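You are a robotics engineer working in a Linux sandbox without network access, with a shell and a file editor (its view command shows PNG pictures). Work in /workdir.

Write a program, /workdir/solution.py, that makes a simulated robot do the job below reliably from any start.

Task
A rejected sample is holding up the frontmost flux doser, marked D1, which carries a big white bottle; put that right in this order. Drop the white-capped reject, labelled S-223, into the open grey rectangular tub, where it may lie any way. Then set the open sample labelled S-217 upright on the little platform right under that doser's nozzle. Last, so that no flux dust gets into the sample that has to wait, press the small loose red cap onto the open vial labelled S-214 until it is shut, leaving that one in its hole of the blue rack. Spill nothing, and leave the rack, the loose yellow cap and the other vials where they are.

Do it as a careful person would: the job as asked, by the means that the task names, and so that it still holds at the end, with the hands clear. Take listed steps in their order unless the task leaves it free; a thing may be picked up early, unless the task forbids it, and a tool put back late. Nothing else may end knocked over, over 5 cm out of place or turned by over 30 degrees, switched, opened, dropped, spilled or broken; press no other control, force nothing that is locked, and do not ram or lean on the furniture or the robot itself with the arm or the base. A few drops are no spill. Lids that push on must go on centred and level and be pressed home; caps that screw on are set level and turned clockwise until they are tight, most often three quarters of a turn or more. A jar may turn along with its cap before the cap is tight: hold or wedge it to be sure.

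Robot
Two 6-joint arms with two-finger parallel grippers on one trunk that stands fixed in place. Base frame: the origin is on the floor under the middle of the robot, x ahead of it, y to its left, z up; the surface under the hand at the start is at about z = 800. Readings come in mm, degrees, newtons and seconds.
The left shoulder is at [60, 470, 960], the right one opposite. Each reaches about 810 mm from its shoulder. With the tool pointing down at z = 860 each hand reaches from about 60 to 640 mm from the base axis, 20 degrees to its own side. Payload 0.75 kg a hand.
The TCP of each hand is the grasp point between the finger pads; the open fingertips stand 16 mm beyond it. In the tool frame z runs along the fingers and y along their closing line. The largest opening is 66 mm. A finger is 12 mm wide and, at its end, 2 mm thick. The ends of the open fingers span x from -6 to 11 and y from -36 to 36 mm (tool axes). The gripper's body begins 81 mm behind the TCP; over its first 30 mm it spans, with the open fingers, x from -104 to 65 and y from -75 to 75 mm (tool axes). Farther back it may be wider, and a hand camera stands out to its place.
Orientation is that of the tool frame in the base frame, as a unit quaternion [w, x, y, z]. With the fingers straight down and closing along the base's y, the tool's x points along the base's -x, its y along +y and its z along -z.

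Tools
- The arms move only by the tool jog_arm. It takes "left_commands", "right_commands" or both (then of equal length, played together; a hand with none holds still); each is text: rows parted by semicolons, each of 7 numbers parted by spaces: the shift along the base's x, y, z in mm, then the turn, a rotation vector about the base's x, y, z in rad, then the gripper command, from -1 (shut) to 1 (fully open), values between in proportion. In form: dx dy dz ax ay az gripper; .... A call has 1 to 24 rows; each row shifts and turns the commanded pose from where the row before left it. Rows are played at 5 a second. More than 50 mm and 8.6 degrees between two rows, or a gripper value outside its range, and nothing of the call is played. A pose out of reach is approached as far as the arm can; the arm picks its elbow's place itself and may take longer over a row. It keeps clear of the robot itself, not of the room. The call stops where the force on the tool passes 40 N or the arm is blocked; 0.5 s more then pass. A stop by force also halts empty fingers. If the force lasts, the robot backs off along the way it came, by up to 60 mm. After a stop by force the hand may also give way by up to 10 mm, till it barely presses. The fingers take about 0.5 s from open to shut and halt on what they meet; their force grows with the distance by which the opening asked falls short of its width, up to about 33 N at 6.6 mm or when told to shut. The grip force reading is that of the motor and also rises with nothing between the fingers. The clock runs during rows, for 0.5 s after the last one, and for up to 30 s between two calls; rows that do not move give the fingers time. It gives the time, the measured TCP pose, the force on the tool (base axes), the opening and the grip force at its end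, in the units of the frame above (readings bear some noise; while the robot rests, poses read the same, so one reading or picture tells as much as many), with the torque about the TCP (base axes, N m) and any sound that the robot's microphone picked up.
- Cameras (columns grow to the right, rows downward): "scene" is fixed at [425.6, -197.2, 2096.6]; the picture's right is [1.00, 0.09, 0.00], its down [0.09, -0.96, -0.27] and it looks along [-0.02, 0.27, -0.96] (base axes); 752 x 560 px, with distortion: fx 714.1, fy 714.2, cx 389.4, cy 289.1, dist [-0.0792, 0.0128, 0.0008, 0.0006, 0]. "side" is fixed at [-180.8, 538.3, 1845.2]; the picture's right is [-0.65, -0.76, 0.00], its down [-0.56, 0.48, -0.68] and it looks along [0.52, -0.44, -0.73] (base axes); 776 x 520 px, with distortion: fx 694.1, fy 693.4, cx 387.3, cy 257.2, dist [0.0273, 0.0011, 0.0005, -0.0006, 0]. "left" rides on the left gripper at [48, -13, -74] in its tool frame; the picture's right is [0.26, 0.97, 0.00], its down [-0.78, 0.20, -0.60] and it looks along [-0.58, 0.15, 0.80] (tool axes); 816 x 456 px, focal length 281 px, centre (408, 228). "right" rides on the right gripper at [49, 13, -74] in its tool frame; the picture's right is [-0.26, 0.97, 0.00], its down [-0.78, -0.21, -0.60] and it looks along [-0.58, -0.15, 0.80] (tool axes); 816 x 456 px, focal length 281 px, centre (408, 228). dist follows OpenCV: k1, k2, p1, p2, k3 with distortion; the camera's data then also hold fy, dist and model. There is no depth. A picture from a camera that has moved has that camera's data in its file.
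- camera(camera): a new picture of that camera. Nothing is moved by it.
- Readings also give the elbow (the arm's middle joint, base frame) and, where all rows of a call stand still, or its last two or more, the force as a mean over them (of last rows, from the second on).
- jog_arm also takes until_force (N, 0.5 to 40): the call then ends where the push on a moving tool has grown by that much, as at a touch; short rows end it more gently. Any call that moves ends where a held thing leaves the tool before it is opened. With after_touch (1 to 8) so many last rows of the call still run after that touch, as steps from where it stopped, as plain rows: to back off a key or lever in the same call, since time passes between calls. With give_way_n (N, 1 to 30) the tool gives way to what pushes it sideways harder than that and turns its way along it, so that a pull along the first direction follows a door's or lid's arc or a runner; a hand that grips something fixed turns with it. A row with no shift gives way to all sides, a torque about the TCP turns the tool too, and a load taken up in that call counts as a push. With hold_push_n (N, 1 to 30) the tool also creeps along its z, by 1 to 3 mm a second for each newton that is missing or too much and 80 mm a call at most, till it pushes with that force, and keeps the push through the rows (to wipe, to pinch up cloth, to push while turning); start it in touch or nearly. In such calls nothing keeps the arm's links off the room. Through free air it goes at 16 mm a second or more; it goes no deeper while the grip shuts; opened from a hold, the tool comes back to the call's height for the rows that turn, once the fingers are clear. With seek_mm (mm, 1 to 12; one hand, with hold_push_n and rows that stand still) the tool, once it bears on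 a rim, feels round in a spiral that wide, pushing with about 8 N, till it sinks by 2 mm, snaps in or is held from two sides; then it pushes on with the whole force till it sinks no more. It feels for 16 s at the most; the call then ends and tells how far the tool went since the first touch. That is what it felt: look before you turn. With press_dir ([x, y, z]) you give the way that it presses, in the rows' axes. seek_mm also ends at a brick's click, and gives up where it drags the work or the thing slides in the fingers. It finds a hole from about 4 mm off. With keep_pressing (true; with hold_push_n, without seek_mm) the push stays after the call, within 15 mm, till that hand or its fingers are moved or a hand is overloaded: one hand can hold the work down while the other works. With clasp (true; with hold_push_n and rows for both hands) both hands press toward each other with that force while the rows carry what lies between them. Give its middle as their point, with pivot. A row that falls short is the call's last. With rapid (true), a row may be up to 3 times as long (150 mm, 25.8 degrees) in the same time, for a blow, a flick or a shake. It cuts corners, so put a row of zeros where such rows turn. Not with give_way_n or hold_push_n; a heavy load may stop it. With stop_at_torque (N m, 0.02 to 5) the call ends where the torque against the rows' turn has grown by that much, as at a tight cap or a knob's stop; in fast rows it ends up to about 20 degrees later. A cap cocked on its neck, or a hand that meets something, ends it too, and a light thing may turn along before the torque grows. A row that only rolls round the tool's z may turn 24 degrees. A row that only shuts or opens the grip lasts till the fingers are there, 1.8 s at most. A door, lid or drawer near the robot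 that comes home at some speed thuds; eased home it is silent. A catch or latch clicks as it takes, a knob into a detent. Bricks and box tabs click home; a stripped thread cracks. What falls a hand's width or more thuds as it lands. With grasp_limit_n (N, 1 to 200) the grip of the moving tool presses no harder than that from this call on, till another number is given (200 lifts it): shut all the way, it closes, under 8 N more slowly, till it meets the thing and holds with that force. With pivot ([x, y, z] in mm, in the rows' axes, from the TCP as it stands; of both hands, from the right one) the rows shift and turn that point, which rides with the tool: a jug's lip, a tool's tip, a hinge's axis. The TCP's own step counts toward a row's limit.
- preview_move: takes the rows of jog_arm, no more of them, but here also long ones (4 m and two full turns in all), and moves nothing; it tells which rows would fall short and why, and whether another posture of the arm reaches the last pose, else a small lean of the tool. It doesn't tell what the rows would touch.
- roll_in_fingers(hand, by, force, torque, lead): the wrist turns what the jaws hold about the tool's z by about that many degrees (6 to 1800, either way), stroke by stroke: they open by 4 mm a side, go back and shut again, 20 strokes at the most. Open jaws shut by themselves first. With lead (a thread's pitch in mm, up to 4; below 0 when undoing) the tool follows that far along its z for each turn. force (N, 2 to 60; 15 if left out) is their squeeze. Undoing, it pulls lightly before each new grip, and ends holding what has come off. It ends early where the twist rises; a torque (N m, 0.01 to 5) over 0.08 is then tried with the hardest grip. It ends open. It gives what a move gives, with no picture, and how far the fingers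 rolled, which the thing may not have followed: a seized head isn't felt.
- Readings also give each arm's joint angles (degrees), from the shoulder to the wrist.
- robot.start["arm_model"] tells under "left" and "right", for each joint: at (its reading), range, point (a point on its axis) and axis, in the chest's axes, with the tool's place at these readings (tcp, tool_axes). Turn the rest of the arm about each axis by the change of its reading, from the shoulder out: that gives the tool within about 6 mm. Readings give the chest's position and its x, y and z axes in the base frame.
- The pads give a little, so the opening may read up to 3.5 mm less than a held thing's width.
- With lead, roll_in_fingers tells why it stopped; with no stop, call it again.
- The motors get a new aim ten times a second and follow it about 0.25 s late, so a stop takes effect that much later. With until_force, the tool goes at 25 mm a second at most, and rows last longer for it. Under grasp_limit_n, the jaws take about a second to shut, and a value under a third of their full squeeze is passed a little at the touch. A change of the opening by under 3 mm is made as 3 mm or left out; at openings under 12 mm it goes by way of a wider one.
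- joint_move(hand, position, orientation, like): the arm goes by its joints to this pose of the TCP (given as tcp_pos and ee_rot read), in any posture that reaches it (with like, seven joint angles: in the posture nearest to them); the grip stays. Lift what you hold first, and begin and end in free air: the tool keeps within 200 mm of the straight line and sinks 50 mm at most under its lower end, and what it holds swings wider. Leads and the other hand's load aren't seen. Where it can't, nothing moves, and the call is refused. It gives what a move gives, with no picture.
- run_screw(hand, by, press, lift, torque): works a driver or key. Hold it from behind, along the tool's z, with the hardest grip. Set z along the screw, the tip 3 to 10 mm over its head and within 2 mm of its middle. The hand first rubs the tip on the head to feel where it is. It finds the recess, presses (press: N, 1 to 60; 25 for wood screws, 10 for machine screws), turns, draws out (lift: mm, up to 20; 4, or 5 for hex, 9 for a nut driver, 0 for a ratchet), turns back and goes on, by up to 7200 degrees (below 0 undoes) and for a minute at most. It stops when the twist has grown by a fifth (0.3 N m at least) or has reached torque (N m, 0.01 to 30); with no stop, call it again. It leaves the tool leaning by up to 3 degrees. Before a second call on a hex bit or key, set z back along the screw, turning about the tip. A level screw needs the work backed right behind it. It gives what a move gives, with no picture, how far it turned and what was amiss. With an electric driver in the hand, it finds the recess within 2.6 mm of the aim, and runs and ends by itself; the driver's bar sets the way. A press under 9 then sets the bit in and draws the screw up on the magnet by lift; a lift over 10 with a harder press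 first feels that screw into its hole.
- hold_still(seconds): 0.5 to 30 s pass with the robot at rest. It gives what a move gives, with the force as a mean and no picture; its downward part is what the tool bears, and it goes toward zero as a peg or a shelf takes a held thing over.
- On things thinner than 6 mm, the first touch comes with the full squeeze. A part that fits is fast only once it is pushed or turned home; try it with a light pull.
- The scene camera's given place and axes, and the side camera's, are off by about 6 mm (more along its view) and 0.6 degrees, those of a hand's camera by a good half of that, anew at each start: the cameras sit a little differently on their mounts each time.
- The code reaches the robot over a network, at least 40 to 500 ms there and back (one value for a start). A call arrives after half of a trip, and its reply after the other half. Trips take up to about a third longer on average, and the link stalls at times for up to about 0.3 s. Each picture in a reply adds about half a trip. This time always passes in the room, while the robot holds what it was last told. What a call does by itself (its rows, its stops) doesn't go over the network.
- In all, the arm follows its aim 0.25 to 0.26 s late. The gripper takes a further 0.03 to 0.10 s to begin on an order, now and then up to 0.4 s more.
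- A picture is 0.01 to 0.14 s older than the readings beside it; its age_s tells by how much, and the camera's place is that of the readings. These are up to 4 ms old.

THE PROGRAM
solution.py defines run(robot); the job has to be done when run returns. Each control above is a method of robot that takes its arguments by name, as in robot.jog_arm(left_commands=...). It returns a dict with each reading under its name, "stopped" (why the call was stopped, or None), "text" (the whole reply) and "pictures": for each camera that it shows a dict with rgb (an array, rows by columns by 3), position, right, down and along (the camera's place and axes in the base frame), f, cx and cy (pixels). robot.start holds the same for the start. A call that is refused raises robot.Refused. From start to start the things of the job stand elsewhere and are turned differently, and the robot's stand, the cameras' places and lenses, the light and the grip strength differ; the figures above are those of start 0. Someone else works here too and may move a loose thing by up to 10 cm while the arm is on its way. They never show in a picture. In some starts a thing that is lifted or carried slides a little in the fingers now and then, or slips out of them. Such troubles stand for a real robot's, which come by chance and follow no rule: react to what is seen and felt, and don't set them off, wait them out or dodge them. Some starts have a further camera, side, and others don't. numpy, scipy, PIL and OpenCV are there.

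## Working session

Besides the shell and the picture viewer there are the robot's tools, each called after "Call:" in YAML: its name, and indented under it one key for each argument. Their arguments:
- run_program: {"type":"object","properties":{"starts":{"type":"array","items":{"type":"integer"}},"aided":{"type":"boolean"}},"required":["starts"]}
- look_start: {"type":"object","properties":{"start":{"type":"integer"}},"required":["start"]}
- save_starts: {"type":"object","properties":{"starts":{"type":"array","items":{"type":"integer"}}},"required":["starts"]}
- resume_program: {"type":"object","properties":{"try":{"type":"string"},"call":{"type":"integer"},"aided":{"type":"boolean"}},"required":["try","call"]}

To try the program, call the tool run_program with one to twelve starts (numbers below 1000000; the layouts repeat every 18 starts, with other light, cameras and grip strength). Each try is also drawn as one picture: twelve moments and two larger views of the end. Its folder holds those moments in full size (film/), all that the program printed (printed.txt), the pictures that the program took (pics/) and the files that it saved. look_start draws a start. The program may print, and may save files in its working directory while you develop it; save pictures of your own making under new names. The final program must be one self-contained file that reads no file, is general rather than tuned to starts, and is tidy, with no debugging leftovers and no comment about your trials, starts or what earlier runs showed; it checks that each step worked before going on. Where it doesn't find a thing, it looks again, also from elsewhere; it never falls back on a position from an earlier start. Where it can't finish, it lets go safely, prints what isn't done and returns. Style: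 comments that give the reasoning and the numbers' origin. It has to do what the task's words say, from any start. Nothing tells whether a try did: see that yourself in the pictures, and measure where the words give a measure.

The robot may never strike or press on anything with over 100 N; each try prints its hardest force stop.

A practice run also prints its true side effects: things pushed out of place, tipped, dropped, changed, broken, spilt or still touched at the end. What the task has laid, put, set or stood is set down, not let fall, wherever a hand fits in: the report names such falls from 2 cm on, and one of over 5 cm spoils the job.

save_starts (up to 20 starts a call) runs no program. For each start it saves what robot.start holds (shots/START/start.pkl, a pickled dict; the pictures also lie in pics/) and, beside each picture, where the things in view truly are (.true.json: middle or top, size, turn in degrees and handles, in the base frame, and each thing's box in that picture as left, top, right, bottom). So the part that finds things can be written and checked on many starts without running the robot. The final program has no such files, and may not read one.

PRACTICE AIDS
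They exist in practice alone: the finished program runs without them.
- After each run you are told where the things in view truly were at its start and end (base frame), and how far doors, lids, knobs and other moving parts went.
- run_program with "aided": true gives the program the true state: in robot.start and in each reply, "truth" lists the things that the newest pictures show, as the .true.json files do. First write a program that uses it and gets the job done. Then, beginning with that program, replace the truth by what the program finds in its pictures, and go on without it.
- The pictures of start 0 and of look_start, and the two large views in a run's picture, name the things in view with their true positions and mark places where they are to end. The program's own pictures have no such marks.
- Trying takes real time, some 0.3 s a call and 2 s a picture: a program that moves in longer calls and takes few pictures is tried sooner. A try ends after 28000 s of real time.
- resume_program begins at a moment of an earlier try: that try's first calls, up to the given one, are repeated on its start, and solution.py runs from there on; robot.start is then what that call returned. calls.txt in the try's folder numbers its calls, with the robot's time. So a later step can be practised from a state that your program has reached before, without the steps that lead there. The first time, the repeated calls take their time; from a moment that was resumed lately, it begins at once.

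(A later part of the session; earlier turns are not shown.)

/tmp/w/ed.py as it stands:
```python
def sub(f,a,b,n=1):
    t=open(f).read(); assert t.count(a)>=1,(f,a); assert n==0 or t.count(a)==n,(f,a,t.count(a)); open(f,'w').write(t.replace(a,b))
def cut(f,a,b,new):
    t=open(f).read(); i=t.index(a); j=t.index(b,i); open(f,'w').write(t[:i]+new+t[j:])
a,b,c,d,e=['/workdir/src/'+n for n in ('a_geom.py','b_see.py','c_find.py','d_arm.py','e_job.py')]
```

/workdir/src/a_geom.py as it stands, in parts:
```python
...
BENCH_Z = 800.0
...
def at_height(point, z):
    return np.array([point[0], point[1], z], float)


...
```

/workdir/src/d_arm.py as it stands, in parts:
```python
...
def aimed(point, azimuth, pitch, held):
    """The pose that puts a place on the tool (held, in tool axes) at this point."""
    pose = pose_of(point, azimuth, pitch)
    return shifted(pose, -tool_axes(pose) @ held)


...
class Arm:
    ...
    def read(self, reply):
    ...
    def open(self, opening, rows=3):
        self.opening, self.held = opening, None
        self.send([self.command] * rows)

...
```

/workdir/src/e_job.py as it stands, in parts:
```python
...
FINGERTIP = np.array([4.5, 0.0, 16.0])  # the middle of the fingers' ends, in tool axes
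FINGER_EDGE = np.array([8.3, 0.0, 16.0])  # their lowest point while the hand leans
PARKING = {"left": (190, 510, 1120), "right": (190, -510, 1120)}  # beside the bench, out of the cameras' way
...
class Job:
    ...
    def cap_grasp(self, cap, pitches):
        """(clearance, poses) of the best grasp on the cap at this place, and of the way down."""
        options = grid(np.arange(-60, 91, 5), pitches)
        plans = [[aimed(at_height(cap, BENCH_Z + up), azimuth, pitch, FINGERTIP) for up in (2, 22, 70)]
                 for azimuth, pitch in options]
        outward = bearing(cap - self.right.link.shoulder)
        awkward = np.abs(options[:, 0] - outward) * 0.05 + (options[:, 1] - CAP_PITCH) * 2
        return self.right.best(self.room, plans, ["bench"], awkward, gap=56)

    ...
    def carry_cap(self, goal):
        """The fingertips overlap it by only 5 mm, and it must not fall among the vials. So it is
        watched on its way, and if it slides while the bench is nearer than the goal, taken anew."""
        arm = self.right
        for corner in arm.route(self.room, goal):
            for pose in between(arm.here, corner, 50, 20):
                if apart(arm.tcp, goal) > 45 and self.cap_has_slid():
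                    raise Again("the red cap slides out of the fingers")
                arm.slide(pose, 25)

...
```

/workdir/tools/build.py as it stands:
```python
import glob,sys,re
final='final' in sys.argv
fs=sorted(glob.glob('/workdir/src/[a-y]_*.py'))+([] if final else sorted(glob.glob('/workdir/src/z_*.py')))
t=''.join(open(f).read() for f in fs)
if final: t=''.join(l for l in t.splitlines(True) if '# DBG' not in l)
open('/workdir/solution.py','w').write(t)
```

```bash
cd /workdir; python3 - <<'E'
exec(open('/tmp/w/ed.py').read())
sub(e,'''FINGER_EDGE = np.array(''','''CAP_HOLD = np.array([6.4, 0.0, 16.0])  # just inside the pads' lower corner, where they overlap the cap most
FINGER_EDGE = np.array(''')
sub(e,'''[8.3, 0.0, 16.0])  # their lowest point while the hand leans''','''[8.3, 0.0, 16.0])  # the fingers' lowest point while the hand leans''')
sub(e,'''plans = [[aimed(at_height(cap, BENCH_Z + up), azimuth, pitch, FINGERTIP) for up in (2, 22, 70)]''','''plans = [[aimed(at_height(cap, BENCH_Z + up), azimuth, pitch, CAP_HOLD) for up in (1, 21, 70)]''')
sub(e,'overlap it by only 5 mm','overlap it by only 6 mm')
E
python3 tools/build.py; grep -v "turn\|fingers right\|picture\|fix " runs/071_start603004/notes.txt | grep -A22 "cap in hand" | tail -42 | grep "gauge\|held\|settled\|down\|hooked\|cap lies\|sight" | cut -c1-100;  grep "settled\| down \|hooked\|cap lies\|gauge" runs/071_start603004/notes.txt | tail -14 | cut -c1-100
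```

```text
201   sight S-214 0.96 [-0.1  0.4 -1.5] reach 18
205   sight S-214 0.61 [-1.2 -0.1  0.9] reach 11
205   gauge 0.77 top [ 0.4  0.8 -0.1] lean 2.22
205     held [ 2.5  0.4 11.3] 64.20
209  settled [-4.3 -4.7 10.3]  
211  down [-3.9 -3.2 -1.9]  
214  hooked [ 1.1  2.  -1.9]  
313   sight S-214 0.96 [ 1.5  0.8 -0.7] reach 18
317   sight S-214 0.74 [-0.   0.2 -0.6] reach 11
317   gauge 0.87 top [-0.5  0.8  0.6] lean 2.09
317     held [ 2.1  0.5 10.9] 64.30
320  settled [-2.8 -4.  10.2]  
323  down [-3.3 -4.  -0.5]  
118   gauge 0.71 top [-0.9 -0.   0.9] lean 1.58
205   gauge 0.77 top [ 0.4  0.8 -0.1] lean 2.22
209  settled [-4.3 -4.7 10.3]  
211  down [-3.9 -3.2 -1.9]  
214  hooked [ 1.1  2.  -1.9]  
219   cap lies 0.79 [-1.   0.1  4.2]  askew 0.74
229 AGAIN the cap lies askew 50.60 35.80
232 set down [ 384.8 -228.8  816.3  -20.    64.3]
317   gauge 0.87 top [-0.5  0.8  0.6] lean 2.09
320  settled [-2.8 -4.  10.2]  
323  down [-3.3 -4.  -0.5]  
325  hooked [ 1.   0.7 -0.9]  
330   cap lies 0.92 [-0.1  0.2  1.8]  askew 0.32
351   cap lies 0.94 [ 0.2 -0.3  0.3]  askew 0.16
```

```bash
cd /workdir; python3 - <<'E'
import glob,re,numpy as np
R=[]
for f in sorted(glob.glob('/workdir/runs/0[3-7]*/notes.txt')):
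    run=f.split('/')[3]
    if int(run[:3])<37 or 'BIAS[' in '' : continue
    if 'PROBE' in open(f).read() or 'z_probe' in f: continue
    az=45;h=None;lean=0;n=0
    for l in open(f):
        v=lambda:np.array(re.search(r'\[([^\]]*)\]',l)[1].split(),float)
        if 'rack plan' in l: az=v()[3]
        elif '  gauge' in l: g=v(); lean=float(l.split()[-1])
        elif ' settled' in l: s=v(); n=0
        elif ' down ' in l and 'set down' not in l: dn=v()
        elif ' hooked' in l: h=v(); n+=1
        elif 'cap lies ' in l and h is not None and 'AGAIN' not in l:
            c=v(); a=np.radians(az); M=np.array([[np.cos(a),np.sin(a),0],[-np.sin(a),np.cos(a),0],[0,0,1]])
            R.append((run,M@dn,M@h,n,lean,M@c)); h=None
print(len(R))
bad=[r for r in R if r[5][2]>2.6]; good=[r for r in R if r[5][2]<=2.6]
np.set_printoptions(precision=1,suppress=True)
for r in bad: print(*r)
G=np.array([np.r_[r[1],r[2],r[3],r[4],r[5]] for r in good]); print(len(G)); print(G.mean(0)); print(G.std(0)); print(G.min(0)); print(G.max(0))
E
```

```text
Traceback (most recent call last):
  File "<stdin>", line 12, in <module>
  File "<stdin>", line 9, in <lambda>
TypeError: 'NoneType' object is not subscriptable
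```

```bash
cd /workdir; cat > /tmp/w/lay.py <<'E'
import glob,re,numpy as np,sys
R=[]
for f in sorted(glob.glob('/workdir/runs/0[3-9]*/notes.txt')):
    run=f.split('/')[3]
    if int(run[:3])<int(sys.argv[1]): continue
    if 'PROBE' in open(f).read(): continue
    az=45;h=None;lean=0;n=0
    for l in open(f):
        if '[' not in l or 'AGAIN' in l: continue
        v=lambda:np.array(re.search(r'\[([^\]]*)\]',l)[1].split(),float)
        if 'rack plan' in l: az=v()[3]
        elif '  gauge' in l: g=v(); lean=float(l.split()[-1])
        elif ' settled' in l: s=v(); n=0
        elif ' down [' in l and 'set down' not in l: dn=v()
        elif ' hooked' in l: h=v(); n+=1
        elif 'cap lies ' in l and h is not None:
            c=v(); a=np.radians(az); M=np.array([[np.cos(a),np.sin(a),0],[-np.sin(a),np.cos(a),0],[0,0,1]])
            R.append((run,M@dn,M@h,n,lean,M@c)); h=None
print(len(R))
bad=[r for r in R if r[5][2]>2.6]; good=[r for r in R if r[5][2]<=2.6]
np.set_printoptions(precision=1,suppress=True)
for r in bad: print(*r)
G=np.array([np.r_[r[1],r[2],r[3],r[4],r[5]] for r in good]); print(len(G)); print(G.mean(0)); print(G.std(0)); print(G.min(0)); print(G.max(0))
E
python3 /tmp/w/lay.py 37
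```

```text
Traceback (most recent call last):
  File "/tmp/w/lay.py", line 13, in <module>
    elif ' settled' in l: s=v(); n=0
                            ~^^
  File "/tmp/w/lay.py", line 10, in <lambda>
    v=lambda:np.array(re.search(r'\[([^\]]*)\]',l)[1].split(),float)
             ~~~~~~~~^^^^^^^^^^^^^^^^^^^^^^^^^^^^^^^^^^^^^^^^^^^^^^^
ValueError: could not convert string to float: '557.0,'
```

```bash
cd /workdir; sed -i "s/\[1\].split(),float)/[1].replace(',',' ').split(),float)/" /tmp/w/lay.py; sed -i "s/    if 'PROBE' in open(f).read(): continue/    if 'PROBE' in open(f).read() or 'vial cap' in open(f).read(): continue/" /tmp/w/lay.py; python3 /tmp/w/lay.py 37
```

```text
37
071_start603004 [-5.   0.5 -1.9] [ 2.2  0.6 -1.9] 1 2.22 [-0.6  0.8  4.2]
36
[-5.4 -0.2 -0.8  2.3 -0.1 -0.5  1.   1.2  0.6  0.1  0.8]
[0.7 0.6 0.8 0.7 0.9 0.9 0.2 1.  0.6 0.5 0.6]
[-6.6 -1.5 -2.   1.2 -1.7 -2.5  1.  -1.1 -0.8 -1.3  0.1]
[-3.   1.   1.   3.7  2.1  0.9  2.   3.3  1.9  1.1  2.5]
```

Call:
run_program:
  starts: [313005,604005,605006,606007,607008,608009,609010,610011]

```text
start 313005: the program ran to its end; ended at 258 s after 118 calls; force stops 0; side effects: none; picture: runs/072_start313005/film.png
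truly, at the start (base frame, mm): rejected sample vial middle [706.0, 220.0, 1026.0], turned -90.0 degrees; reject tub middle [350.0, -71.0, 856.0], turned -57.0 degrees; sample vial middle [401.0, 72.0, 831.0], turned -36.0 degrees; first doser stand top [706.0, 220.0, 995.0], turned -90.0 degrees; sample vial middle [546.0, -272.0, 835.0], turned -90.0 degrees; front mixer cup middle [481.0, 333.0, 1206.0], turned to 0.0 degrees (shut 0.0, open 360.0); front clamp shoe middle [471.0, 353.0, 1273.0], slid to -0.0 (shut 0.0, open 4.0); front mixer clamp middle [471.0, 334.0, 1268.0], turned to 0.0 degrees (shut 0.0, open 155.0); vial cap middle [350.0, -170.0, 804.0], turned -90.0 degrees; rear mixer button middle [529.0, -174.0, 856.0], slid to -0.0 (shut 0.0, open 4.0); front mixer button middle [529.0, -126.0, 856.0], slid to -0.0 (shut 0.0, open 4.0); dose button middle [529.0, -78.0, 856.0], slid to -0.0 (shut 0.0, open 4.0)
truly, at the end (base frame, mm): rejected sample vial middle [351.0, -75.0, 835.0], turned 162.0 degrees; reject tub middle [350.0, -71.0, 856.0], turned -57.0 degrees; sample vial middle [703.0, 220.0, 1026.0], turned 8.0 degrees; first doser stand top [706.0, 220.0, 995.0], turned -90.0 degrees; sample vial middle [547.0, -271.0, 835.0], turned -90.0 degrees; front mixer cup middle [481.0, 333.0, 1206.0], turned to 0.0 degrees (shut 0.0, open 360.0); front clamp shoe middle [471.0, 353.0, 1273.0], slid to -0.0 (shut 0.0, open 4.0); front mixer clamp middle [471.0, 334.0, 1268.0], turned to 0.0 degrees (shut 0.0, open 155.0); vial cap middle [350.0, -400.0, 804.0], turned -90.0 degrees
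truly, parts that move: front mixer cup turns from 0 (shut) to 360 (open) degrees: 0 at the start, 0 to 0 on the way, 0 at the end; front clamp shoe slides from 0 (shut) to 4 (open) mm: -0 at the start, -0 to -0 on the way, -0 at the end; front mixer clamp turns from 0 (shut) to 155 (open) degrees: 0 at the start, 0 to 0 on the way, 0 at the end; rear mixer button slides from 0 (shut) to 4 (open) mm: -0 at the start, -0 to -0 on the way, -0 at the end; front mixer button slides from 0 (shut) to 4 (open) mm: -0 at the start, -0 to -0 on the way, -0 at the end; dose button slides from 0 (shut) to 4 (open) mm: -0 at the start, -0 to -0 on the way, -0 at the end; reset switch turns from 0 (shut) to 60 (open) degrees: 60 at the start, 60 to 60 on the way, 60 at the end; extraction switch turns from 0 (shut) to 60 (open) degrees: 60 at the start, 60 to 60 on the way, 60 at the end
Done.

start 604005: the program ran to its end; ended at 273 s after 118 calls; force stops 0; side effects: none; picture: runs/072_start604005/film.png
truly, at the start (base frame, mm): rejected sample vial middle [706.0, 320.0, 1026.0], turned -90.0 degrees; reject tub middle [360.0, 1.0, 856.0], turned -179.0 degrees; sample vial middle [287.0, 85.0, 831.0], turned 75.0 degrees; first doser stand top [706.0, 320.0, 995.0], turned -90.0 degrees; sample vial middle [555.0, -172.0, 835.0], turned -90.0 degrees; front mixer cup middle [481.0, 433.0, 1206.0], turned to 0.0 degrees (shut 0.0, open 360.0); front mixer clamp middle [471.0, 434.0, 1268.0], turned to 0.0 degrees (shut 0.0, open 155.0); vial cap middle [350.0, -300.0, 804.0], turned -90.0 degrees; jar lid middle [569.0, -475.0, 859.0], turned -90.0 degrees; jar lid middle [569.0, -390.0, 859.0], turned -90.0 degrees; reset switch middle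 [521.0, 278.0, 860.0], turned to 60.0 degrees (shut 0.0, open 60.0); limestone jar middle [569.0, -475.0, 831.0], turned -90.0 degrees; iron ore jar middle [569.0, -390.0, 831.0], turned -90.0 degrees; vial cap middle [555.0, -256.0, 865.0], turned -90.0 degrees; vial cap middle [706.0, 320.0, 1056.0], turned -90.0 degrees
truly, at the end (base frame, mm): rejected sample vial middle [363.0, -9.0, 835.0], turned 174.0 degrees; reject tub middle [360.0, 1.0, 856.0], turned -179.0 degrees; sample vial middle [705.0, 319.0, 1026.0], turned -171.0 degrees; first doser stand top [706.0, 320.0, 995.0], turned -90.0 degrees; sample vial middle [557.0, -172.0, 835.0], turned -92.0 degrees; front mixer cup middle [481.0, 433.0, 1206.0], turned to 0.0 degrees (shut 0.0, open 360.0); front mixer clamp middle [471.0, 434.0, 1268.0], turned to 0.0 degrees (shut 0.0, open 155.0); vial cap middle [350.0, -300.0, 804.0], turned -90.0 degrees
truly, parts that move: front mixer cup turns from 0 (shut) to 360 (open) degrees: 0 at the start, 0 to 0 on the way, 0 at the end; front mixer clamp turns from 0 (shut) to 155 (open) degrees: 0 at the start, 0 to 0 on the way, 0 at the end; reset switch turns from 0 (shut) to 60 (open) degrees: 60 at the start, 60 to 60 on the way, 60 at the end; main switch turns from 0 (shut) to 90 (open) degrees: 90 at the start, 90 to 90 on the way, 90 at the end; extraction switch turns from 0 (shut) to 60 (open) degrees: 60 at the start, 60 to 60 on the way, 60 at the end; doser dial turns from 0 (shut) to 135 (open) degrees: 0 at the start, 0 to 0 on the way, 0 at the end; grams dial turns from 0 (shut) to 100 (open) degrees: 0 at the start, 0 to 0 on the way, 0 at the end; dose button slides from 0 (shut) to 4 (open) mm: -0 at the start, -0 to -0 on the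 way, -0 at the end
Done.

start 605006: the program ran to its end; ended at 159 s after 67 calls; force stops 0; side effects: none; picture: runs/072_start605006/film.png
truly, at the start (base frame, mm): rejected sample vial middle [706.0, 320.0, 1026.0], turned -90.0 degrees; reject tub middle [267.0, 64.0, 856.0], turned 127.0 degrees; sample vial middle [430.0, 193.0, 831.0], turned -99.0 degrees; first doser stand top [706.0, 320.0, 995.0], turned -90.0 degrees; sample vial middle [471.0, -172.0, 835.0], turned -90.0 degrees; front mixer cup middle [481.0, 433.0, 1206.0], turned to 0.0 degrees (shut 0.0, open 360.0); front mixer clamp middle [471.0, 434.0, 1268.0], turned to 0.0 degrees (shut 0.0, open 155.0); front clamp shoe middle [471.0, 453.0, 1273.0], slid to -0.0 (shut 0.0, open 4.0); jar lid middle [485.0, -475.0, 859.0], turned -90.0 degrees; jar lid middle [485.0, -390.0, 859.0], turned -90.0 degrees; limestone jar middle [485.0, -475.0, 831.0], turned -90.0 degrees; iron ore jar middle [485.0, -390.0, 831.0], turned -90.0 degrees; vial cap middle [350.0, -300.0, 804.0], turned -90.0 degrees; vial cap middle [471.0, -256.0, 865.0], turned -90.0 degrees; reset switch middle [521.0, 278.0, 860.0], turned to 60.0 degrees (shut 0.0, open 60.0); dosed sample vial middle [471.0, -256.0, 835.0], turned -90.0 degrees
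truly, at the end (base frame, mm): rejected sample vial middle [270.0, 67.0, 835.0], turned -130.0 degrees; reject tub middle [267.0, 64.0, 856.0], turned 127.0 degrees; sample vial middle [430.0, 193.0, 831.0], turned -99.0 degrees; first doser stand top [706.0, 320.0, 995.0], turned -90.0 degrees; sample vial middle [471.0, -172.0, 835.0], turned -90.0 degrees; front mixer cup middle [481.0, 433.0, 1206.0], turned to 0.0 degrees (shut 0.0, open 360.0); front clamp shoe middle [471.0, 453.0, 1273.0], slid to -0.0 (shut 0.0, open 4.0); front mixer clamp middle [471.0, 434.0, 1268.0], turned to 0.0 degrees (shut 0.0, open 155.0); jar lid middle [485.0, -475.0, 859.0], turned -90.0 degrees; vial cap middle [350.0, -300.0, 804.0], turned -90.0 degrees; jar lid middle [485.0, -390.0, 859.0], turned -90.0 degrees; limestone jar middle [485.0, -475.0, 831.0], turned -90.0 degrees; iron ore jar middle [485.0, -390.0, 831.0], turned -90.0 degrees
truly, parts that move: front mixer cup turns from 0 (shut) to 360 (open) degrees: 0 at the start, 0 to 0 on the way, 0 at the end; front mixer clamp turns from 0 (shut) to 155 (open) degrees: 0 at the start, 0 to 0 on the way, 0 at the end; front clamp shoe slides from 0 (shut) to 4 (open) mm: -0 at the start, -0 to -0 on the way, -0 at the end; reset switch turns from 0 (shut) to 60 (open) degrees: 60 at the start, 60 to 60 on the way, 60 at the end; extraction switch turns from 0 (shut) to 60 (open) degrees: 60 at the start, 60 to 60 on the way, 60 at the end; main switch turns from 0 (shut) to 90 (open) degrees: 90 at the start, 90 to 90 on the way, 90 at the end; doser dial turns from 0 (shut) to 135 (open) degrees: 0 at the start, 0 to 0 on the way, 0 at the end; grams dial turns from 0 (shut) to 100 (open) degrees: 0 at the start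, 0 to 0 on the way, 0 at the end
Stopped: S-217 is not seen where it was. Not done: set S-217 under D1's nozzle; shut S-214 with the red cap.

start 606007: the program ran to its end; ended at 296 s after 136 calls; force stops 0; side effects: none; picture: runs/072_start606007/film.png
truly, at the start (base frame, mm): rejected sample vial middle [706.0, 420.0, 1026.0], turned -90.0 degrees; reject tub middle [363.0, 189.0, 856.0], turned -55.0 degrees; sample vial middle [464.0, 293.0, 831.0], turned 20.0 degrees; first doser stand top [706.0, 420.0, 995.0], turned -90.0 degrees; sample vial middle [562.0, -72.0, 835.0], turned -90.0 degrees; front clamp shoe middle [471.0, 553.0, 1273.0], slid to -0.0 (shut 0.0, open 4.0); front mixer clamp middle [471.0, 534.0, 1268.0], turned to 0.0 degrees (shut 0.0, open 155.0); front mixer cup middle [481.0, 533.0, 1206.0], turned to 0.0 degrees (shut 0.0, open 360.0); jar lid middle [576.0, -375.0, 859.0], turned -90.0 degrees; limestone jar middle [576.0, -375.0, 831.0], turned -90.0 degrees; jar lid middle [576.0, -290.0, 859.0], turned -90.0 degrees; vial cap middle [350.0, -200.0, 804.0], turned -90.0 degrees
truly, at the end (base frame, mm): rejected sample vial middle [360.0, 187.0, 835.0], turned -124.0 degrees; reject tub middle [363.0, 189.0, 856.0], turned -55.0 degrees; sample vial middle [706.0, 421.0, 1026.0], turned 144.0 degrees; first doser stand top [706.0, 420.0, 995.0], turned -90.0 degrees; sample vial middle [562.0, -70.0, 835.0], turned -93.0 degrees; front mixer cup middle [481.0, 533.0, 1206.0], turned to 0.0 degrees (shut 0.0, open 360.0); front mixer clamp middle [471.0, 534.0, 1268.0], turned to 0.0 degrees (shut 0.0, open 155.0); front clamp shoe middle [471.0, 553.0, 1273.0], slid to -0.0 (shut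 0.0, open 4.0); vial cap middle [360.0, 187.0, 865.0], turned -124.0 degrees; reset switch middle [521.0, 378.0, 860.0], turned to 60.0 degrees (shut 0.0, open 60.0)
truly, parts that move: front clamp shoe slides from 0 (shut) to 4 (open) mm: -0 at the start, -0 to -0 on the way, -0 at the end; front mixer clamp turns from 0 (shut) to 155 (open) degrees: 0 at the start, 0 to 0 on the way, 0 at the end; front mixer cup turns from 0 (shut) to 360 (open) degrees: 0 at the start, 0 to 0 on the way, 0 at the end; reset switch turns from 0 (shut) to 60 (open) degrees: 60 at the start, 60 to 60 on the way, 60 at the end; main switch turns from 0 (shut) to 90 (open) degrees: 90 at the start, 90 to 90 on the way, 90 at the end; extraction switch turns from 0 (shut) to 60 (open) degrees: 60 at the start, 60 to 60 on the way, 60 at the end; doser dial turns from 0 (shut) to 135 (open) degrees: 0 at the start, 0 to 0 on the way, 0 at the end; grams dial turns from 0 (shut) to 100 (open) degrees: 0 at the start, 0 to 0 on the way, 0 at the end
Done.

start 607008: the program ran to its end; ended at 217 s after 104 calls; force stops 0; side effects: none; picture: runs/072_start607008/film.png
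truly, at the start (base frame, mm): rejected sample vial middle [706.0, 320.0, 1026.0], turned -90.0 degrees; reject tub middle [235.0, 190.0, 856.0], turned -91.0 degrees; sample vial middle [350.0, 179.0, 831.0], turned -144.0 degrees; first doser stand top [706.0, 320.0, 995.0], turned -90.0 degrees; sample vial middle [419.0, -172.0, 835.0], turned -90.0 degrees; front mixer cup middle [481.0, 433.0, 1206.0], turned to 0.0 degrees (shut 0.0, open 360.0); front mixer clamp middle [471.0, 434.0, 1268.0], turned to 0.0 degrees (shut 0.0, open 155.0); front clamp shoe middle [471.0, 453.0, 1273.0], slid to -0.0 (shut 0.0, open 4.0); jar lid middle [433.0, -475.0, 859.0], turned -90.0 degrees; jar lid middle [433.0, -390.0, 859.0], turned -90.0 degrees; limestone jar middle [433.0, -475.0, 831.0], turned -90.0 degrees; iron ore jar middle [433.0, -390.0, 831.0], turned -90.0 degrees; vial cap middle [419.0, -256.0, 865.0], turned -90.0 degrees; vial cap middle [350.0, -300.0, 804.0], turned -90.0 degrees; dosed sample vial middle [419.0, -256.0, 835.0], turned -90.0 degrees; sample spoon middle [468.0, -565.0, 807.0], turned 0.0 degrees
truly, at the end (base frame, mm): rejected sample vial middle [235.0, 180.0, 837.0], turned -99.0 degrees; reject tub middle [235.0, 190.0, 856.0], turned -91.0 degrees; sample vial middle [706.0, 319.0, 1026.0], turned -25.0 degrees; first doser stand top [706.0, 320.0, 995.0], turned -90.0 degrees; sample vial middle [420.0, -171.0, 835.0], turned -88.0 degrees; front mixer cup middle [481.0, 433.0, 1206.0], turned to 0.0 degrees (shut 0.0, open 360.0); front clamp shoe middle [471.0, 453.0, 1273.0], slid to -0.0 (shut 0.0, open 4.0); front mixer clamp middle [471.0, 434.0, 1268.0], turned to 0.0 degrees (shut 0.0, open 155.0); jar lid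 middle [433.0, -475.0, 859.0], turned -90.0 degrees; jar lid middle [433.0, -390.0, 859.0], turned -90.0 degrees; limestone jar middle [433.0, -475.0, 831.0], turned -90.0 degrees; iron ore jar middle [433.0, -390.0, 831.0], turned -90.0 degrees; vial cap middle [350.0, -300.0, 804.0], turned -90.0 degrees; sponge middle [448.0, -650.0, 816.0]; vial cap middle [419.0, -256.0, 865.0], turned -90.0 degrees; vial cap middle [220.0, 169.0, 861.0], turned -99.0 degrees
truly, parts that move: front mixer cup turns from 0 (shut) to 360 (open) degrees: 0 at the start, 0 to 0 on the way, 0 at the end; front mixer clamp turns from 0 (shut) to 155 (open) degrees: 0 at the start, 0 to 0 on the way, 0 at the end; front clamp shoe slides from 0 (shut) to 4 (open) mm: -0 at the start, -0 to -0 on the way, -0 at the end; reset switch turns from 0 (shut) to 60 (open) degrees: 60 at the start, 60 to 60 on the way, 60 at the end; main switch turns from 0 (shut) to 90 (open) degrees: 90 at the start, 90 to 90 on the way, 90 at the end; extraction switch turns from 0 (shut) to 60 (open) degrees: 60 at the start, 60 to 60 on the way, 60 at the end; doser dial turns from 0 (shut) to 135 (open) degrees: 0 at the start, 0 to 0 on the way, 0 at the end; grams dial turns from 0 (shut) to 100 (open) degrees: 0 at the start, 0 to 0 on the way, 0 at the end
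Done.

start 608009: the program ran to its end; ended at 196 s after 101 calls; force stops 0; side effects: none; picture: runs/072_start608009/film.png
truly, at the start (base frame, mm): rejected sample vial middle [706.0, 320.0, 1026.0], turned -90.0 degrees; reject tub middle [391.0, 117.0, 856.0], turned 144.0 degrees; sample vial middle [311.0, 208.0, 831.0], turned -127.0 degrees; first doser stand top [706.0, 320.0, 995.0], turned -90.0 degrees; sample vial middle [413.0, -172.0, 835.0], turned -90.0 degrees; front mixer cup middle [481.0, 433.0, 1206.0], turned to 0.0 degrees (shut 0.0, open 360.0); front mixer clamp middle [471.0, 434.0, 1268.0], turned to 0.0 degrees (shut 0.0, open 155.0); front clamp shoe middle [471.0, 453.0, 1273.0], slid to -0.0 (shut 0.0, open 4.0); jar lid middle [427.0, -475.0, 859.0], turned -90.0 degrees; jar lid middle [427.0, -390.0, 859.0], turned -90.0 degrees; limestone jar middle [427.0, -475.0, 831.0], turned -90.0 degrees; iron ore jar middle [427.0, -390.0, 831.0], turned -90.0 degrees; vial cap middle [413.0, -256.0, 865.0], turned -90.0 degrees; vial cap middle [350.0, -300.0, 804.0], turned -90.0 degrees; dosed sample vial middle [413.0, -256.0, 835.0], turned -90.0 degrees; sample spoon middle [462.0, -565.0, 807.0], turned 0.0 degrees
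truly, at the end (base frame, mm): rejected sample vial middle [389.0, 116.0, 835.0], turned -120.0 degrees; reject tub middle [391.0, 117.0, 856.0], turned 144.0 degrees; sample vial middle [705.0, 321.0, 1026.0], turned -132.0 degrees; first doser stand top [706.0, 320.0, 995.0], turned -90.0 degrees; sample vial middle [414.0, -172.0, 835.0], turned -90.0 degrees; front mixer cup middle [481.0, 433.0, 1206.0], turned to 0.0 degrees (shut 0.0, open 360.0); front clamp shoe middle [471.0, 453.0, 1273.0], slid to -0.0 (shut 0.0, open 4.0); front mixer clamp middle [471.0, 434.0, 1268.0], turned to 0.0 degrees (shut 0.0, open 155.0); jar lid middle [427.0, -475.0, 859.0], turned -90.0 degrees; jar lid middle [427.0, -390.0, 859.0], turned -90.0 degrees; limestone jar middle [427.0, -475.0, 831.0], turned -90.0 degrees; iron ore jar middle [427.0, -390.0, 831.0], turned -90.0 degrees; vial cap middle [350.0, -300.0, 804.0], turned -90.0 degrees; vial cap middle [413.0, -256.0, 865.0], turned -90.0 degrees; sponge middle [442.0, -650.0, 816.0]; sample spoon middle [462.0, -565.0, 807.0], turned 0.0 degrees
truly, parts that move: front mixer cup turns from 0 (shut) to 360 (open) degrees: 0 at the start, 0 to 0 on the way, 0 at the end; front mixer clamp turns from 0 (shut) to 155 (open) degrees: 0 at the start, 0 to 0 on the way, 0 at the end; front clamp shoe slides from 0 (shut) to 4 (open) mm: -0 at the start, -0 to -0 on the way, -0 at the end; main switch turns from 0 (shut) to 90 (open) degrees: 90 at the start, 90 to 90 on the way, 90 at the end; reset switch turns from 0 (shut) to 60 (open) degrees: 60 at the start, 60 to 60 on the way, 60 at the end; extraction switch turns from 0 (shut) to 60 (open) degrees: 60 at the start, 60 to 60 on the way, 60 at the end; doser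 dial turns from 0 (shut) to 135 (open) degrees: 0 at the start, 0 to 0 on the way, 0 at the end; grams dial turns from 0 (shut) to 100 (open) degrees: 0 at the start, 0 to 0 on the way, 0 at the end
Done.

start 609010: the program ran to its end; ended at 213 s after 106 calls; force stops 0; side effects: none; picture: runs/072_start609010/film.png
truly, at the start (base frame, mm): rejected sample vial middle [756.0, 320.0, 1026.0], turned -90.0 degrees; reject tub middle [458.0, 22.0, 856.0], turned 104.0 degrees; sample vial middle [331.0, 57.0, 831.0], turned -24.0 degrees; first doser stand top [756.0, 320.0, 995.0], turned -90.0 degrees; sample vial middle [512.0, -172.0, 835.0], turned -90.0 degrees; front mixer cup middle [532.0, 433.0, 1206.0], turned to 0.0 degrees (shut 0.0, open 360.0); front mixer clamp middle [521.0, 434.0, 1268.0], turned to 0.0 degrees (shut 0.0, open 155.0); front clamp shoe middle [521.0, 453.0, 1273.0], slid to -0.0 (shut 0.0, open 4.0); jar lid middle [526.0, -475.0, 859.0], turned -90.0 degrees; jar lid middle [526.0, -390.0, 859.0], turned -90.0 degrees; limestone jar middle [526.0, -475.0, 831.0], turned -90.0 degrees; vial cap middle [400.0, -300.0, 804.0], turned -90.0 degrees; iron ore jar middle [526.0, -390.0, 831.0], turned -90.0 degrees; vial cap middle [512.0, -256.0, 865.0], turned -90.0 degrees; dosed sample vial middle [512.0, -256.0, 835.0], turned -90.0 degrees; reset switch middle [571.0, 278.0, 860.0], turned to 60.0 degrees (shut 0.0, open 60.0)
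truly, at the end (base frame, mm): rejected sample vial middle [460.0, 23.0, 835.0], turned 176.0 degrees; reject tub middle [458.0, 22.0, 856.0], turned 104.0 degrees; sample vial middle [755.0, 320.0, 1026.0], turned 85.0 degrees; first doser stand top [756.0, 320.0, 995.0], turned -90.0 degrees; sample vial middle [514.0, -171.0, 835.0], turned -98.0 degrees; front mixer cup middle [532.0, 433.0, 1206.0], turned to 0.0 degrees (shut 0.0, open 360.0); front clamp shoe middle [521.0, 453.0, 1273.0], slid to -0.0 (shut 0.0, open 4.0); front mixer clamp middle [521.0, 434.0, 1268.0], turned to 0.0 degrees (shut 0.0, open 155.0); jar lid middle [526.0, -475.0, 859.0], turned -90.0 degrees; vial cap middle [400.0, -300.0, 804.0], turned -90.0 degrees; jar lid middle [526.0, -390.0, 859.0], turned -90.0 degrees; limestone jar middle [526.0, -475.0, 831.0], turned -90.0 degrees
truly, parts that move: front mixer cup turns from 0 (shut) to 360 (open) degrees: 0 at the start, 0 to 0 on the way, 0 at the end; front mixer clamp turns from 0 (shut) to 155 (open) degrees: 0 at the start, 0 to 0 on the way, 0 at the end; front clamp shoe slides from 0 (shut) to 4 (open) mm: -0 at the start, -0 to -0 on the way, -0 at the end; reset switch turns from 0 (shut) to 60 (open) degrees: 60 at the start, 60 to 60 on the way, 60 at the end; extraction switch turns from 0 (shut) to 60 (open) degrees: 60 at the start, 60 to 60 on the way, 60 at the end; main switch turns from 0 (shut) to 90 (open) degrees: 90 at the start, 90 to 90 on the way, 90 at the end; doser dial turns from 0 (shut) to 135 (open) degrees: 0 at the start, 0 to 0 on the way, 0 at the end; grams dial turns from 0 (shut) to 100 (open) degrees: 0 at the start, 0 to 0 on the way, 0 at the end
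Done.

start 610011: the program ran to its end; ended at 341 s after 153 calls; force stops 0; side effects: none; picture: runs/072_start610011/film.png
truly, at the start (base frame, mm): rejected sample vial middle [706.0, 320.0, 1026.0], turned -90.0 degrees; reject tub middle [381.0, 31.0, 856.0], turned 42.0 degrees; sample vial middle [294.0, 177.0, 831.0], turned -43.0 degrees; first doser stand top [706.0, 320.0, 995.0], turned -90.0 degrees; sample vial middle [423.0, -172.0, 835.0], turned -90.0 degrees; front mixer cup middle [481.0, 433.0, 1206.0], turned to 0.0 degrees (shut 0.0, open 360.0); front mixer clamp middle [471.0, 434.0, 1268.0], turned to 0.0 degrees (shut 0.0, open 155.0); jar lid middle [437.0, -475.0, 859.0], turned -90.0 degrees; jar lid middle [437.0, -390.0, 859.0], turned -90.0 degrees; limestone jar middle [437.0, -475.0, 831.0], turned -90.0 degrees; iron ore jar middle [437.0, -390.0, 831.0], turned -90.0 degrees; vial cap middle [423.0, -256.0, 865.0], turned -90.0 degrees; vial cap middle [350.0, -300.0, 804.0], turned -90.0 degrees; dosed sample vial middle [423.0, -256.0, 835.0], turned -90.0 degrees; sample spoon middle [472.0, -565.0, 807.0], turned 0.0 degrees; sponge middle [452.0, -650.0, 816.0]
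truly, at the end (base frame, mm): rejected sample vial middle [389.0, 21.0, 835.0], turned 169.0 degrees; reject tub middle [381.0, 31.0, 856.0], turned 42.0 degrees; sample vial middle [706.0, 320.0, 1026.0], turned 87.0 degrees; first doser stand top [706.0, 320.0, 995.0], turned -90.0 degrees; sample vial middle [424.0, -171.0, 835.0], turned -86.0 degrees; front mixer cup middle [481.0, 433.0, 1206.0], turned to 0.0 degrees (shut 0.0, open 360.0); front mixer clamp middle [471.0, 434.0, 1268.0], turned to 0.0 degrees (shut 0.0, open 155.0); jar lid middle [437.0, -475.0, 859.0], turned -90.0 degrees; jar lid middle [437.0, -390.0, 859.0], turned -90.0 degrees; limestone jar middle [437.0, -475.0, 831.0], turned -90.0 degrees; iron ore jar middle [437.0, -390.0, 831.0], turned -90.0 degrees; vial cap middle [350.0, -300.0, 804.0], turned -90.0 degrees; vial cap middle [423.0, -255.0, 865.0], turned -90.0 degrees; sponge middle [452.0, -650.0, 816.0]; sample spoon middle [472.0, -565.0, 807.0], turned 0.0 degrees; dosed sample vial middle [423.0, -255.0, 835.0], turned -90.0 degrees
truly, parts that move: front mixer cup turns from 0 (shut) to 360 (open) degrees: 0 at the start, 0 to 0 on the way, 0 at the end; front mixer clamp turns from 0 (shut) to 155 (open) degrees: 0 at the start, 0 to 0 on the way, 0 at the end; main switch turns from 0 (shut) to 90 (open) degrees: 90 at the start, 90 to 90 on the way, 90 at the end; extraction switch turns from 0 (shut) to 60 (open) degrees: 60 at the start, 60 to 60 on the way, 60 at the end; reset switch turns from 0 (shut) to 60 (open) degrees: 60 at the start, 60 to 60 on the way, 60 at the end; doser dial turns from 0 (shut) to 135 (open) degrees: 0 at the start, 0 to 0 on the way, 0 at the end; grams dial turns from 0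 (shut) to 100 (open) degrees: 0 at the start, 0 to 0 on the way, 0 at the end; dose button slides from 0 (shut) to 4 (open) mm: -0 at the start, -0 to -0 on the way, -0 at the end
Done.
```

```bash
cd /workdir; for r in runs/072_*; do echo "$r $(tail -1 $r/printed.txt | cut -c1-60)"; grep "cap in hand\|AGAIN\|stopped\|cap lies" $r/notes.txt | cut -c1-110 | sed 's/  */ /g';  grep watch $r/notes.txt | awk '{printf "%s ", $5} END {print ""}'; done
```

```text
runs/072_start313005 Done.
197 cap in hand [ 3.7 -0. 10.5] 0.93 [ 4.7 -0.5 10.2] F [ 3. 4.1 -0.3]
233 cap lies 0.98 [0.3 0.2 0.5] askew 0.16
250 cap lies 0.92 [ 0.7 0.7 -0.7] askew 0.21
-0.5 -0.2 0.3 0.3 0.4 
runs/072_start604005 Done.
200 cap in hand [ 5.5 -0. 10.1] 0.92 [5.5 0.1 9.3] F [-0.4 0.6 0. ]
248 cap lies 0.94 [2. 0.6 1.1] askew 0.24
264 cap lies 0.92 [ 2.1 0.3 -0.1] askew 0.18
0.0 0.1 0.4 0.4 0.3 0.4 
runs/072_start605006 Stopped: S-217 is not seen where it was. Not done: set S-217
 64 AGAIN S-217 is not seen where it was 56.00 66.10
 77 AGAIN S-217 is not seen where it was 56.00 66.10
 89 AGAIN S-217 is not seen where it was 56.00 66.10
102 AGAIN S-217 is not seen where it was 56.00 66.10
114 AGAIN S-217 is not seen where it was 56.00 66.10
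128 AGAIN S-217 is not seen where it was 56.00 66.10
140 AGAIN S-217 is not seen where it was 56.00 66.10
153 AGAIN S-217 is not seen where it was 56.00 66.10

runs/072_start606007 Done.
 48 AGAIN the tub is not seen under the hand 28.70 66.00
226 cap in hand [ 5.3 0. 10.6] 0.96 [ 5.4 -0.2 9.4] F [ -7.2 -13.2 0. ]
262 cap lies 1.00 [-0. 1.7 1.1] askew 0.19
286 cap lies 0.94 [-0.3 1.6 -0.2] askew 0.10
-0.2 0.3 0.5 0.2 0.2 
runs/072_start607008 Done.
162 cap in hand [ 4. 0. 10.4] 0.92 [ 3.8 -0.3 10.2] F [ 2.2 5.8 -0.1]
192 cap lies 0.81 [0.2 0.8 0.2] askew 0.25
209 cap lies 0.88 [0.6 1.8 0.1] askew 0.19
-0.2 0.4 0.4 
runs/072_start608009 Done.
144 cap in hand [ 4.6 0. 10.2] 0.94 [ 4.8 -0.5 10.8] F [-6.6 -9.4 -0.2]
173 cap lies 0.88 [0.1 0.6 1.3] askew 0.32
189 cap lies 0.83 [ 1.3 0.3 -0.6] askew 0.23
-0.1 0.7 0.7 
runs/072_start609010 Done.
159 cap in hand [4.5 0. 9.8] 0.97 [ 4.2 -0.3 10.6] F [-5.9 -6.7 0.9]
190 cap lies 0.92 [0.2 0.5 1.7] askew 0.26
205 cap lies 0.90 [1. 0.6 0.5] askew 0.17
-0.3 0.7 0.4 
runs/072_start610011 Done.
181 cap in hand [4.3 0. 9.9] 0.87 [ 4.1 -0.6 10.2] F [-1.1 -1.8 0.2]
213 cap lies 0.83 [-1.4 2.4 4.1] askew 0.58
225 AGAIN the cap lies askew 49.80 35.80
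281 cap in hand [ 4.1 0. 10.4] 0.97 [ 3. -0.8 11.1] F [ 1.8 -1.3 0. ]
315 cap lies 0.85 [-0.7 -0.8 0.3] askew 0.19
333 cap lies 0.81 [-0.3 -1.3 -1.2] askew 0.30
-0.3 0.1 -0.1 -0.4 -0.0 0.3 
```

```bash
cd /workdir; r=runs/072_start605006; grep -v "fingers" $r/notes.txt | sed -n '1,75p' | cut -c1-165 | sed 's/  */ /g' | grep -v "follow\|trim"; ls $r/*.pkl | sed 's/.*\///' | tr '\n' ' '
```

```text
 10 picture 1 fixed_view
 10 survey: missing [] tub [251.5 66. 912. ] 127.00 sample [415. 196. 862.] cap [334.6 -67.9 807.8] waiting [ 455.1 -170. 866. ]
 18 turn [ 2.2 -1.1 -2.5]
 18 picture 2 view_doser
 18 sight D1 0.85 [16.9 1.4 1.4] reach 56
 18 fix [16.9 1.4 1.4] errors [ -0.6 -0.1 0.1 2.2 -0.7 0.9 -15. 0.2 -0.6 0. -0.1 -0.2]
 18 doser plan 28.90 [ 687.6 320.5 1035. 14.8 25. ]
 21 turn [-0. -0.1 -0. ]
 21 picture 3 take_reject
 21 sight D1 0.86 [ 0.9 0.5 -1. ] reach 11
 21 fix [ 0.9 0.5 -1. ] errors [ -0.5 -0.2 0.1 2. -0.8 1.2 -16.1 -0.8 -0.7 0.1 -0.2 -0.1]
 21 in cup 0.87 [-0.6 0.1 -0.1]
 24 turn [ 0. -0. -0.1]
 24 picture 4 take_reject
 24 sight D1 0.71 [1. 0.3 0.3] reach 10
 24 fix [1. 0.3 0.3] errors [ -0.6 -0.2 0. 2. -0.7 1.2 -17.1 -0.8 -1. 0.1 -0.2 -0.2]
 29 turn [-0. -0. 0.1]
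 29 picture 5 take_reject
 29 sight D1 0.68 [ 0.5 0.5 -0.5] reach 7
 29 fix [ 0.5 0.5 -0.5] errors [ -0.5 -0.2 0. 2. -0.8 1.2 -17.8 -1.5 -0.7 0.1 -0.1 -0.1]
 29 lifted 0.76 20.30 [33.2 -1.1 20.1] 
 32 tub plan 68.00 [ 216.1 -11.2 1007. -24.6 90. ]
 38 turn [-0.3 0.3 -0.1]
 38 picture 6 drop_reject
 38 sight the tub 0.75 [ 5. 4. -6.9] reach 20
 38 fix [ 5. 4. -6.9] errors [ -0.4 0. -0.2 1.7 -0.9 1.5 -22.9 -4.9 6.3 0.1 -0.2 0. ]
 43 picture 7 fixed_view
 43 peek 0.46
 45 low 
 55 picture 8 fixed_view
 55 survey: missing [] tub [251.5 66. 912. ] 128.00 sample [415. 196. 862.] cap [334.6 -67.8 807.8] waiting [ 455.3 -170.5 866. ]
 55 picture 9 fixed_view
 55 survey: missing [] tub [251.5 66. 912. ] 126.50 sample [415. 196.5 862. ] cap [334.6 -67.6 807.8] waiting [ 455. -169.7 866. ]
 55 side plan 37.27 [411. 196.5 848. 0. 25. ]
 64 turn [ 0.1 -0.1 -0.2]
 64 picture 10 take_vial
 64 sight S-217 0.58 [-3.2 -5.5 6.5] reach 16
 64 AGAIN S-217 is not seen where it was 56.00 66.10
 69 picture 11 fixed_view
 69 survey: missing [] tub [251.5 66. 912. ] 126.50 sample [415. 196. 862.] cap [334.7 -67.6 807.8] waiting [ 455.2 -170.3 866. ]
 69 side plan 36.98 [411. 196. 848. 0. 25.]
 77 turn [ 0.1 -0. -0.1]
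 77 picture 12 take_vial
 77 sight S-217 0.57 [-3.9 -4.8 6.7] reach 28
 77 AGAIN S-217 is not seen where it was 56.00 66.10
 82 picture 13 fixed_view
 82 survey: missing [] tub [252.5 66. 912. ] 127.00 sample [415. 196.5 862. ] cap [334.7 -67.5 807.8] waiting [ 455. -169.7 866. ]
 82 side plan 36.61 [411. 196.5 848. 0. 25. ]
 89 turn [-0. 0.1 0.1]
 89 picture 14 take_vial
 89 sight S-217 0.59 [-3.5 -5.3 6.7] reach 35
 89 AGAIN S-217 is not seen where it was 56.00 66.10
 95 picture 15 fixed_view
 95 survey: missing [] tub [251.5 66. 912. ] 128.00 sample [415. 196. 862.] cap [334.7 -67.9 807.8] waiting [ 455.4 -170.5 866. ]
 95 side plan 37.35 [411. 196. 848. 0. 25.]
k001_fixed_view.pkl k002_view_doser.pkl k003_take_reject.pkl k004_take_reject.pkl k005_take_reject.pkl k006_drop_reject.pkl k007_fixed_view.pkl k008_fixed_view.pkl k009_fixed_view.pkl k010_take_vial.pkl k011_fixed_view.pkl k012_take_vial.pkl k013_fixed_view.pkl k014_take_vial.pkl k015_fixed_view.pkl k016_take_vial.pkl k017_fixed_view.pkl k018_take_vial.pkl k019_fixed_view.pkl k020_take_vial.pkl k021_fixed_view.pkl k022_take_vial.pkl k023_fixed_view.pkl k024_take_vial.pkl 
```

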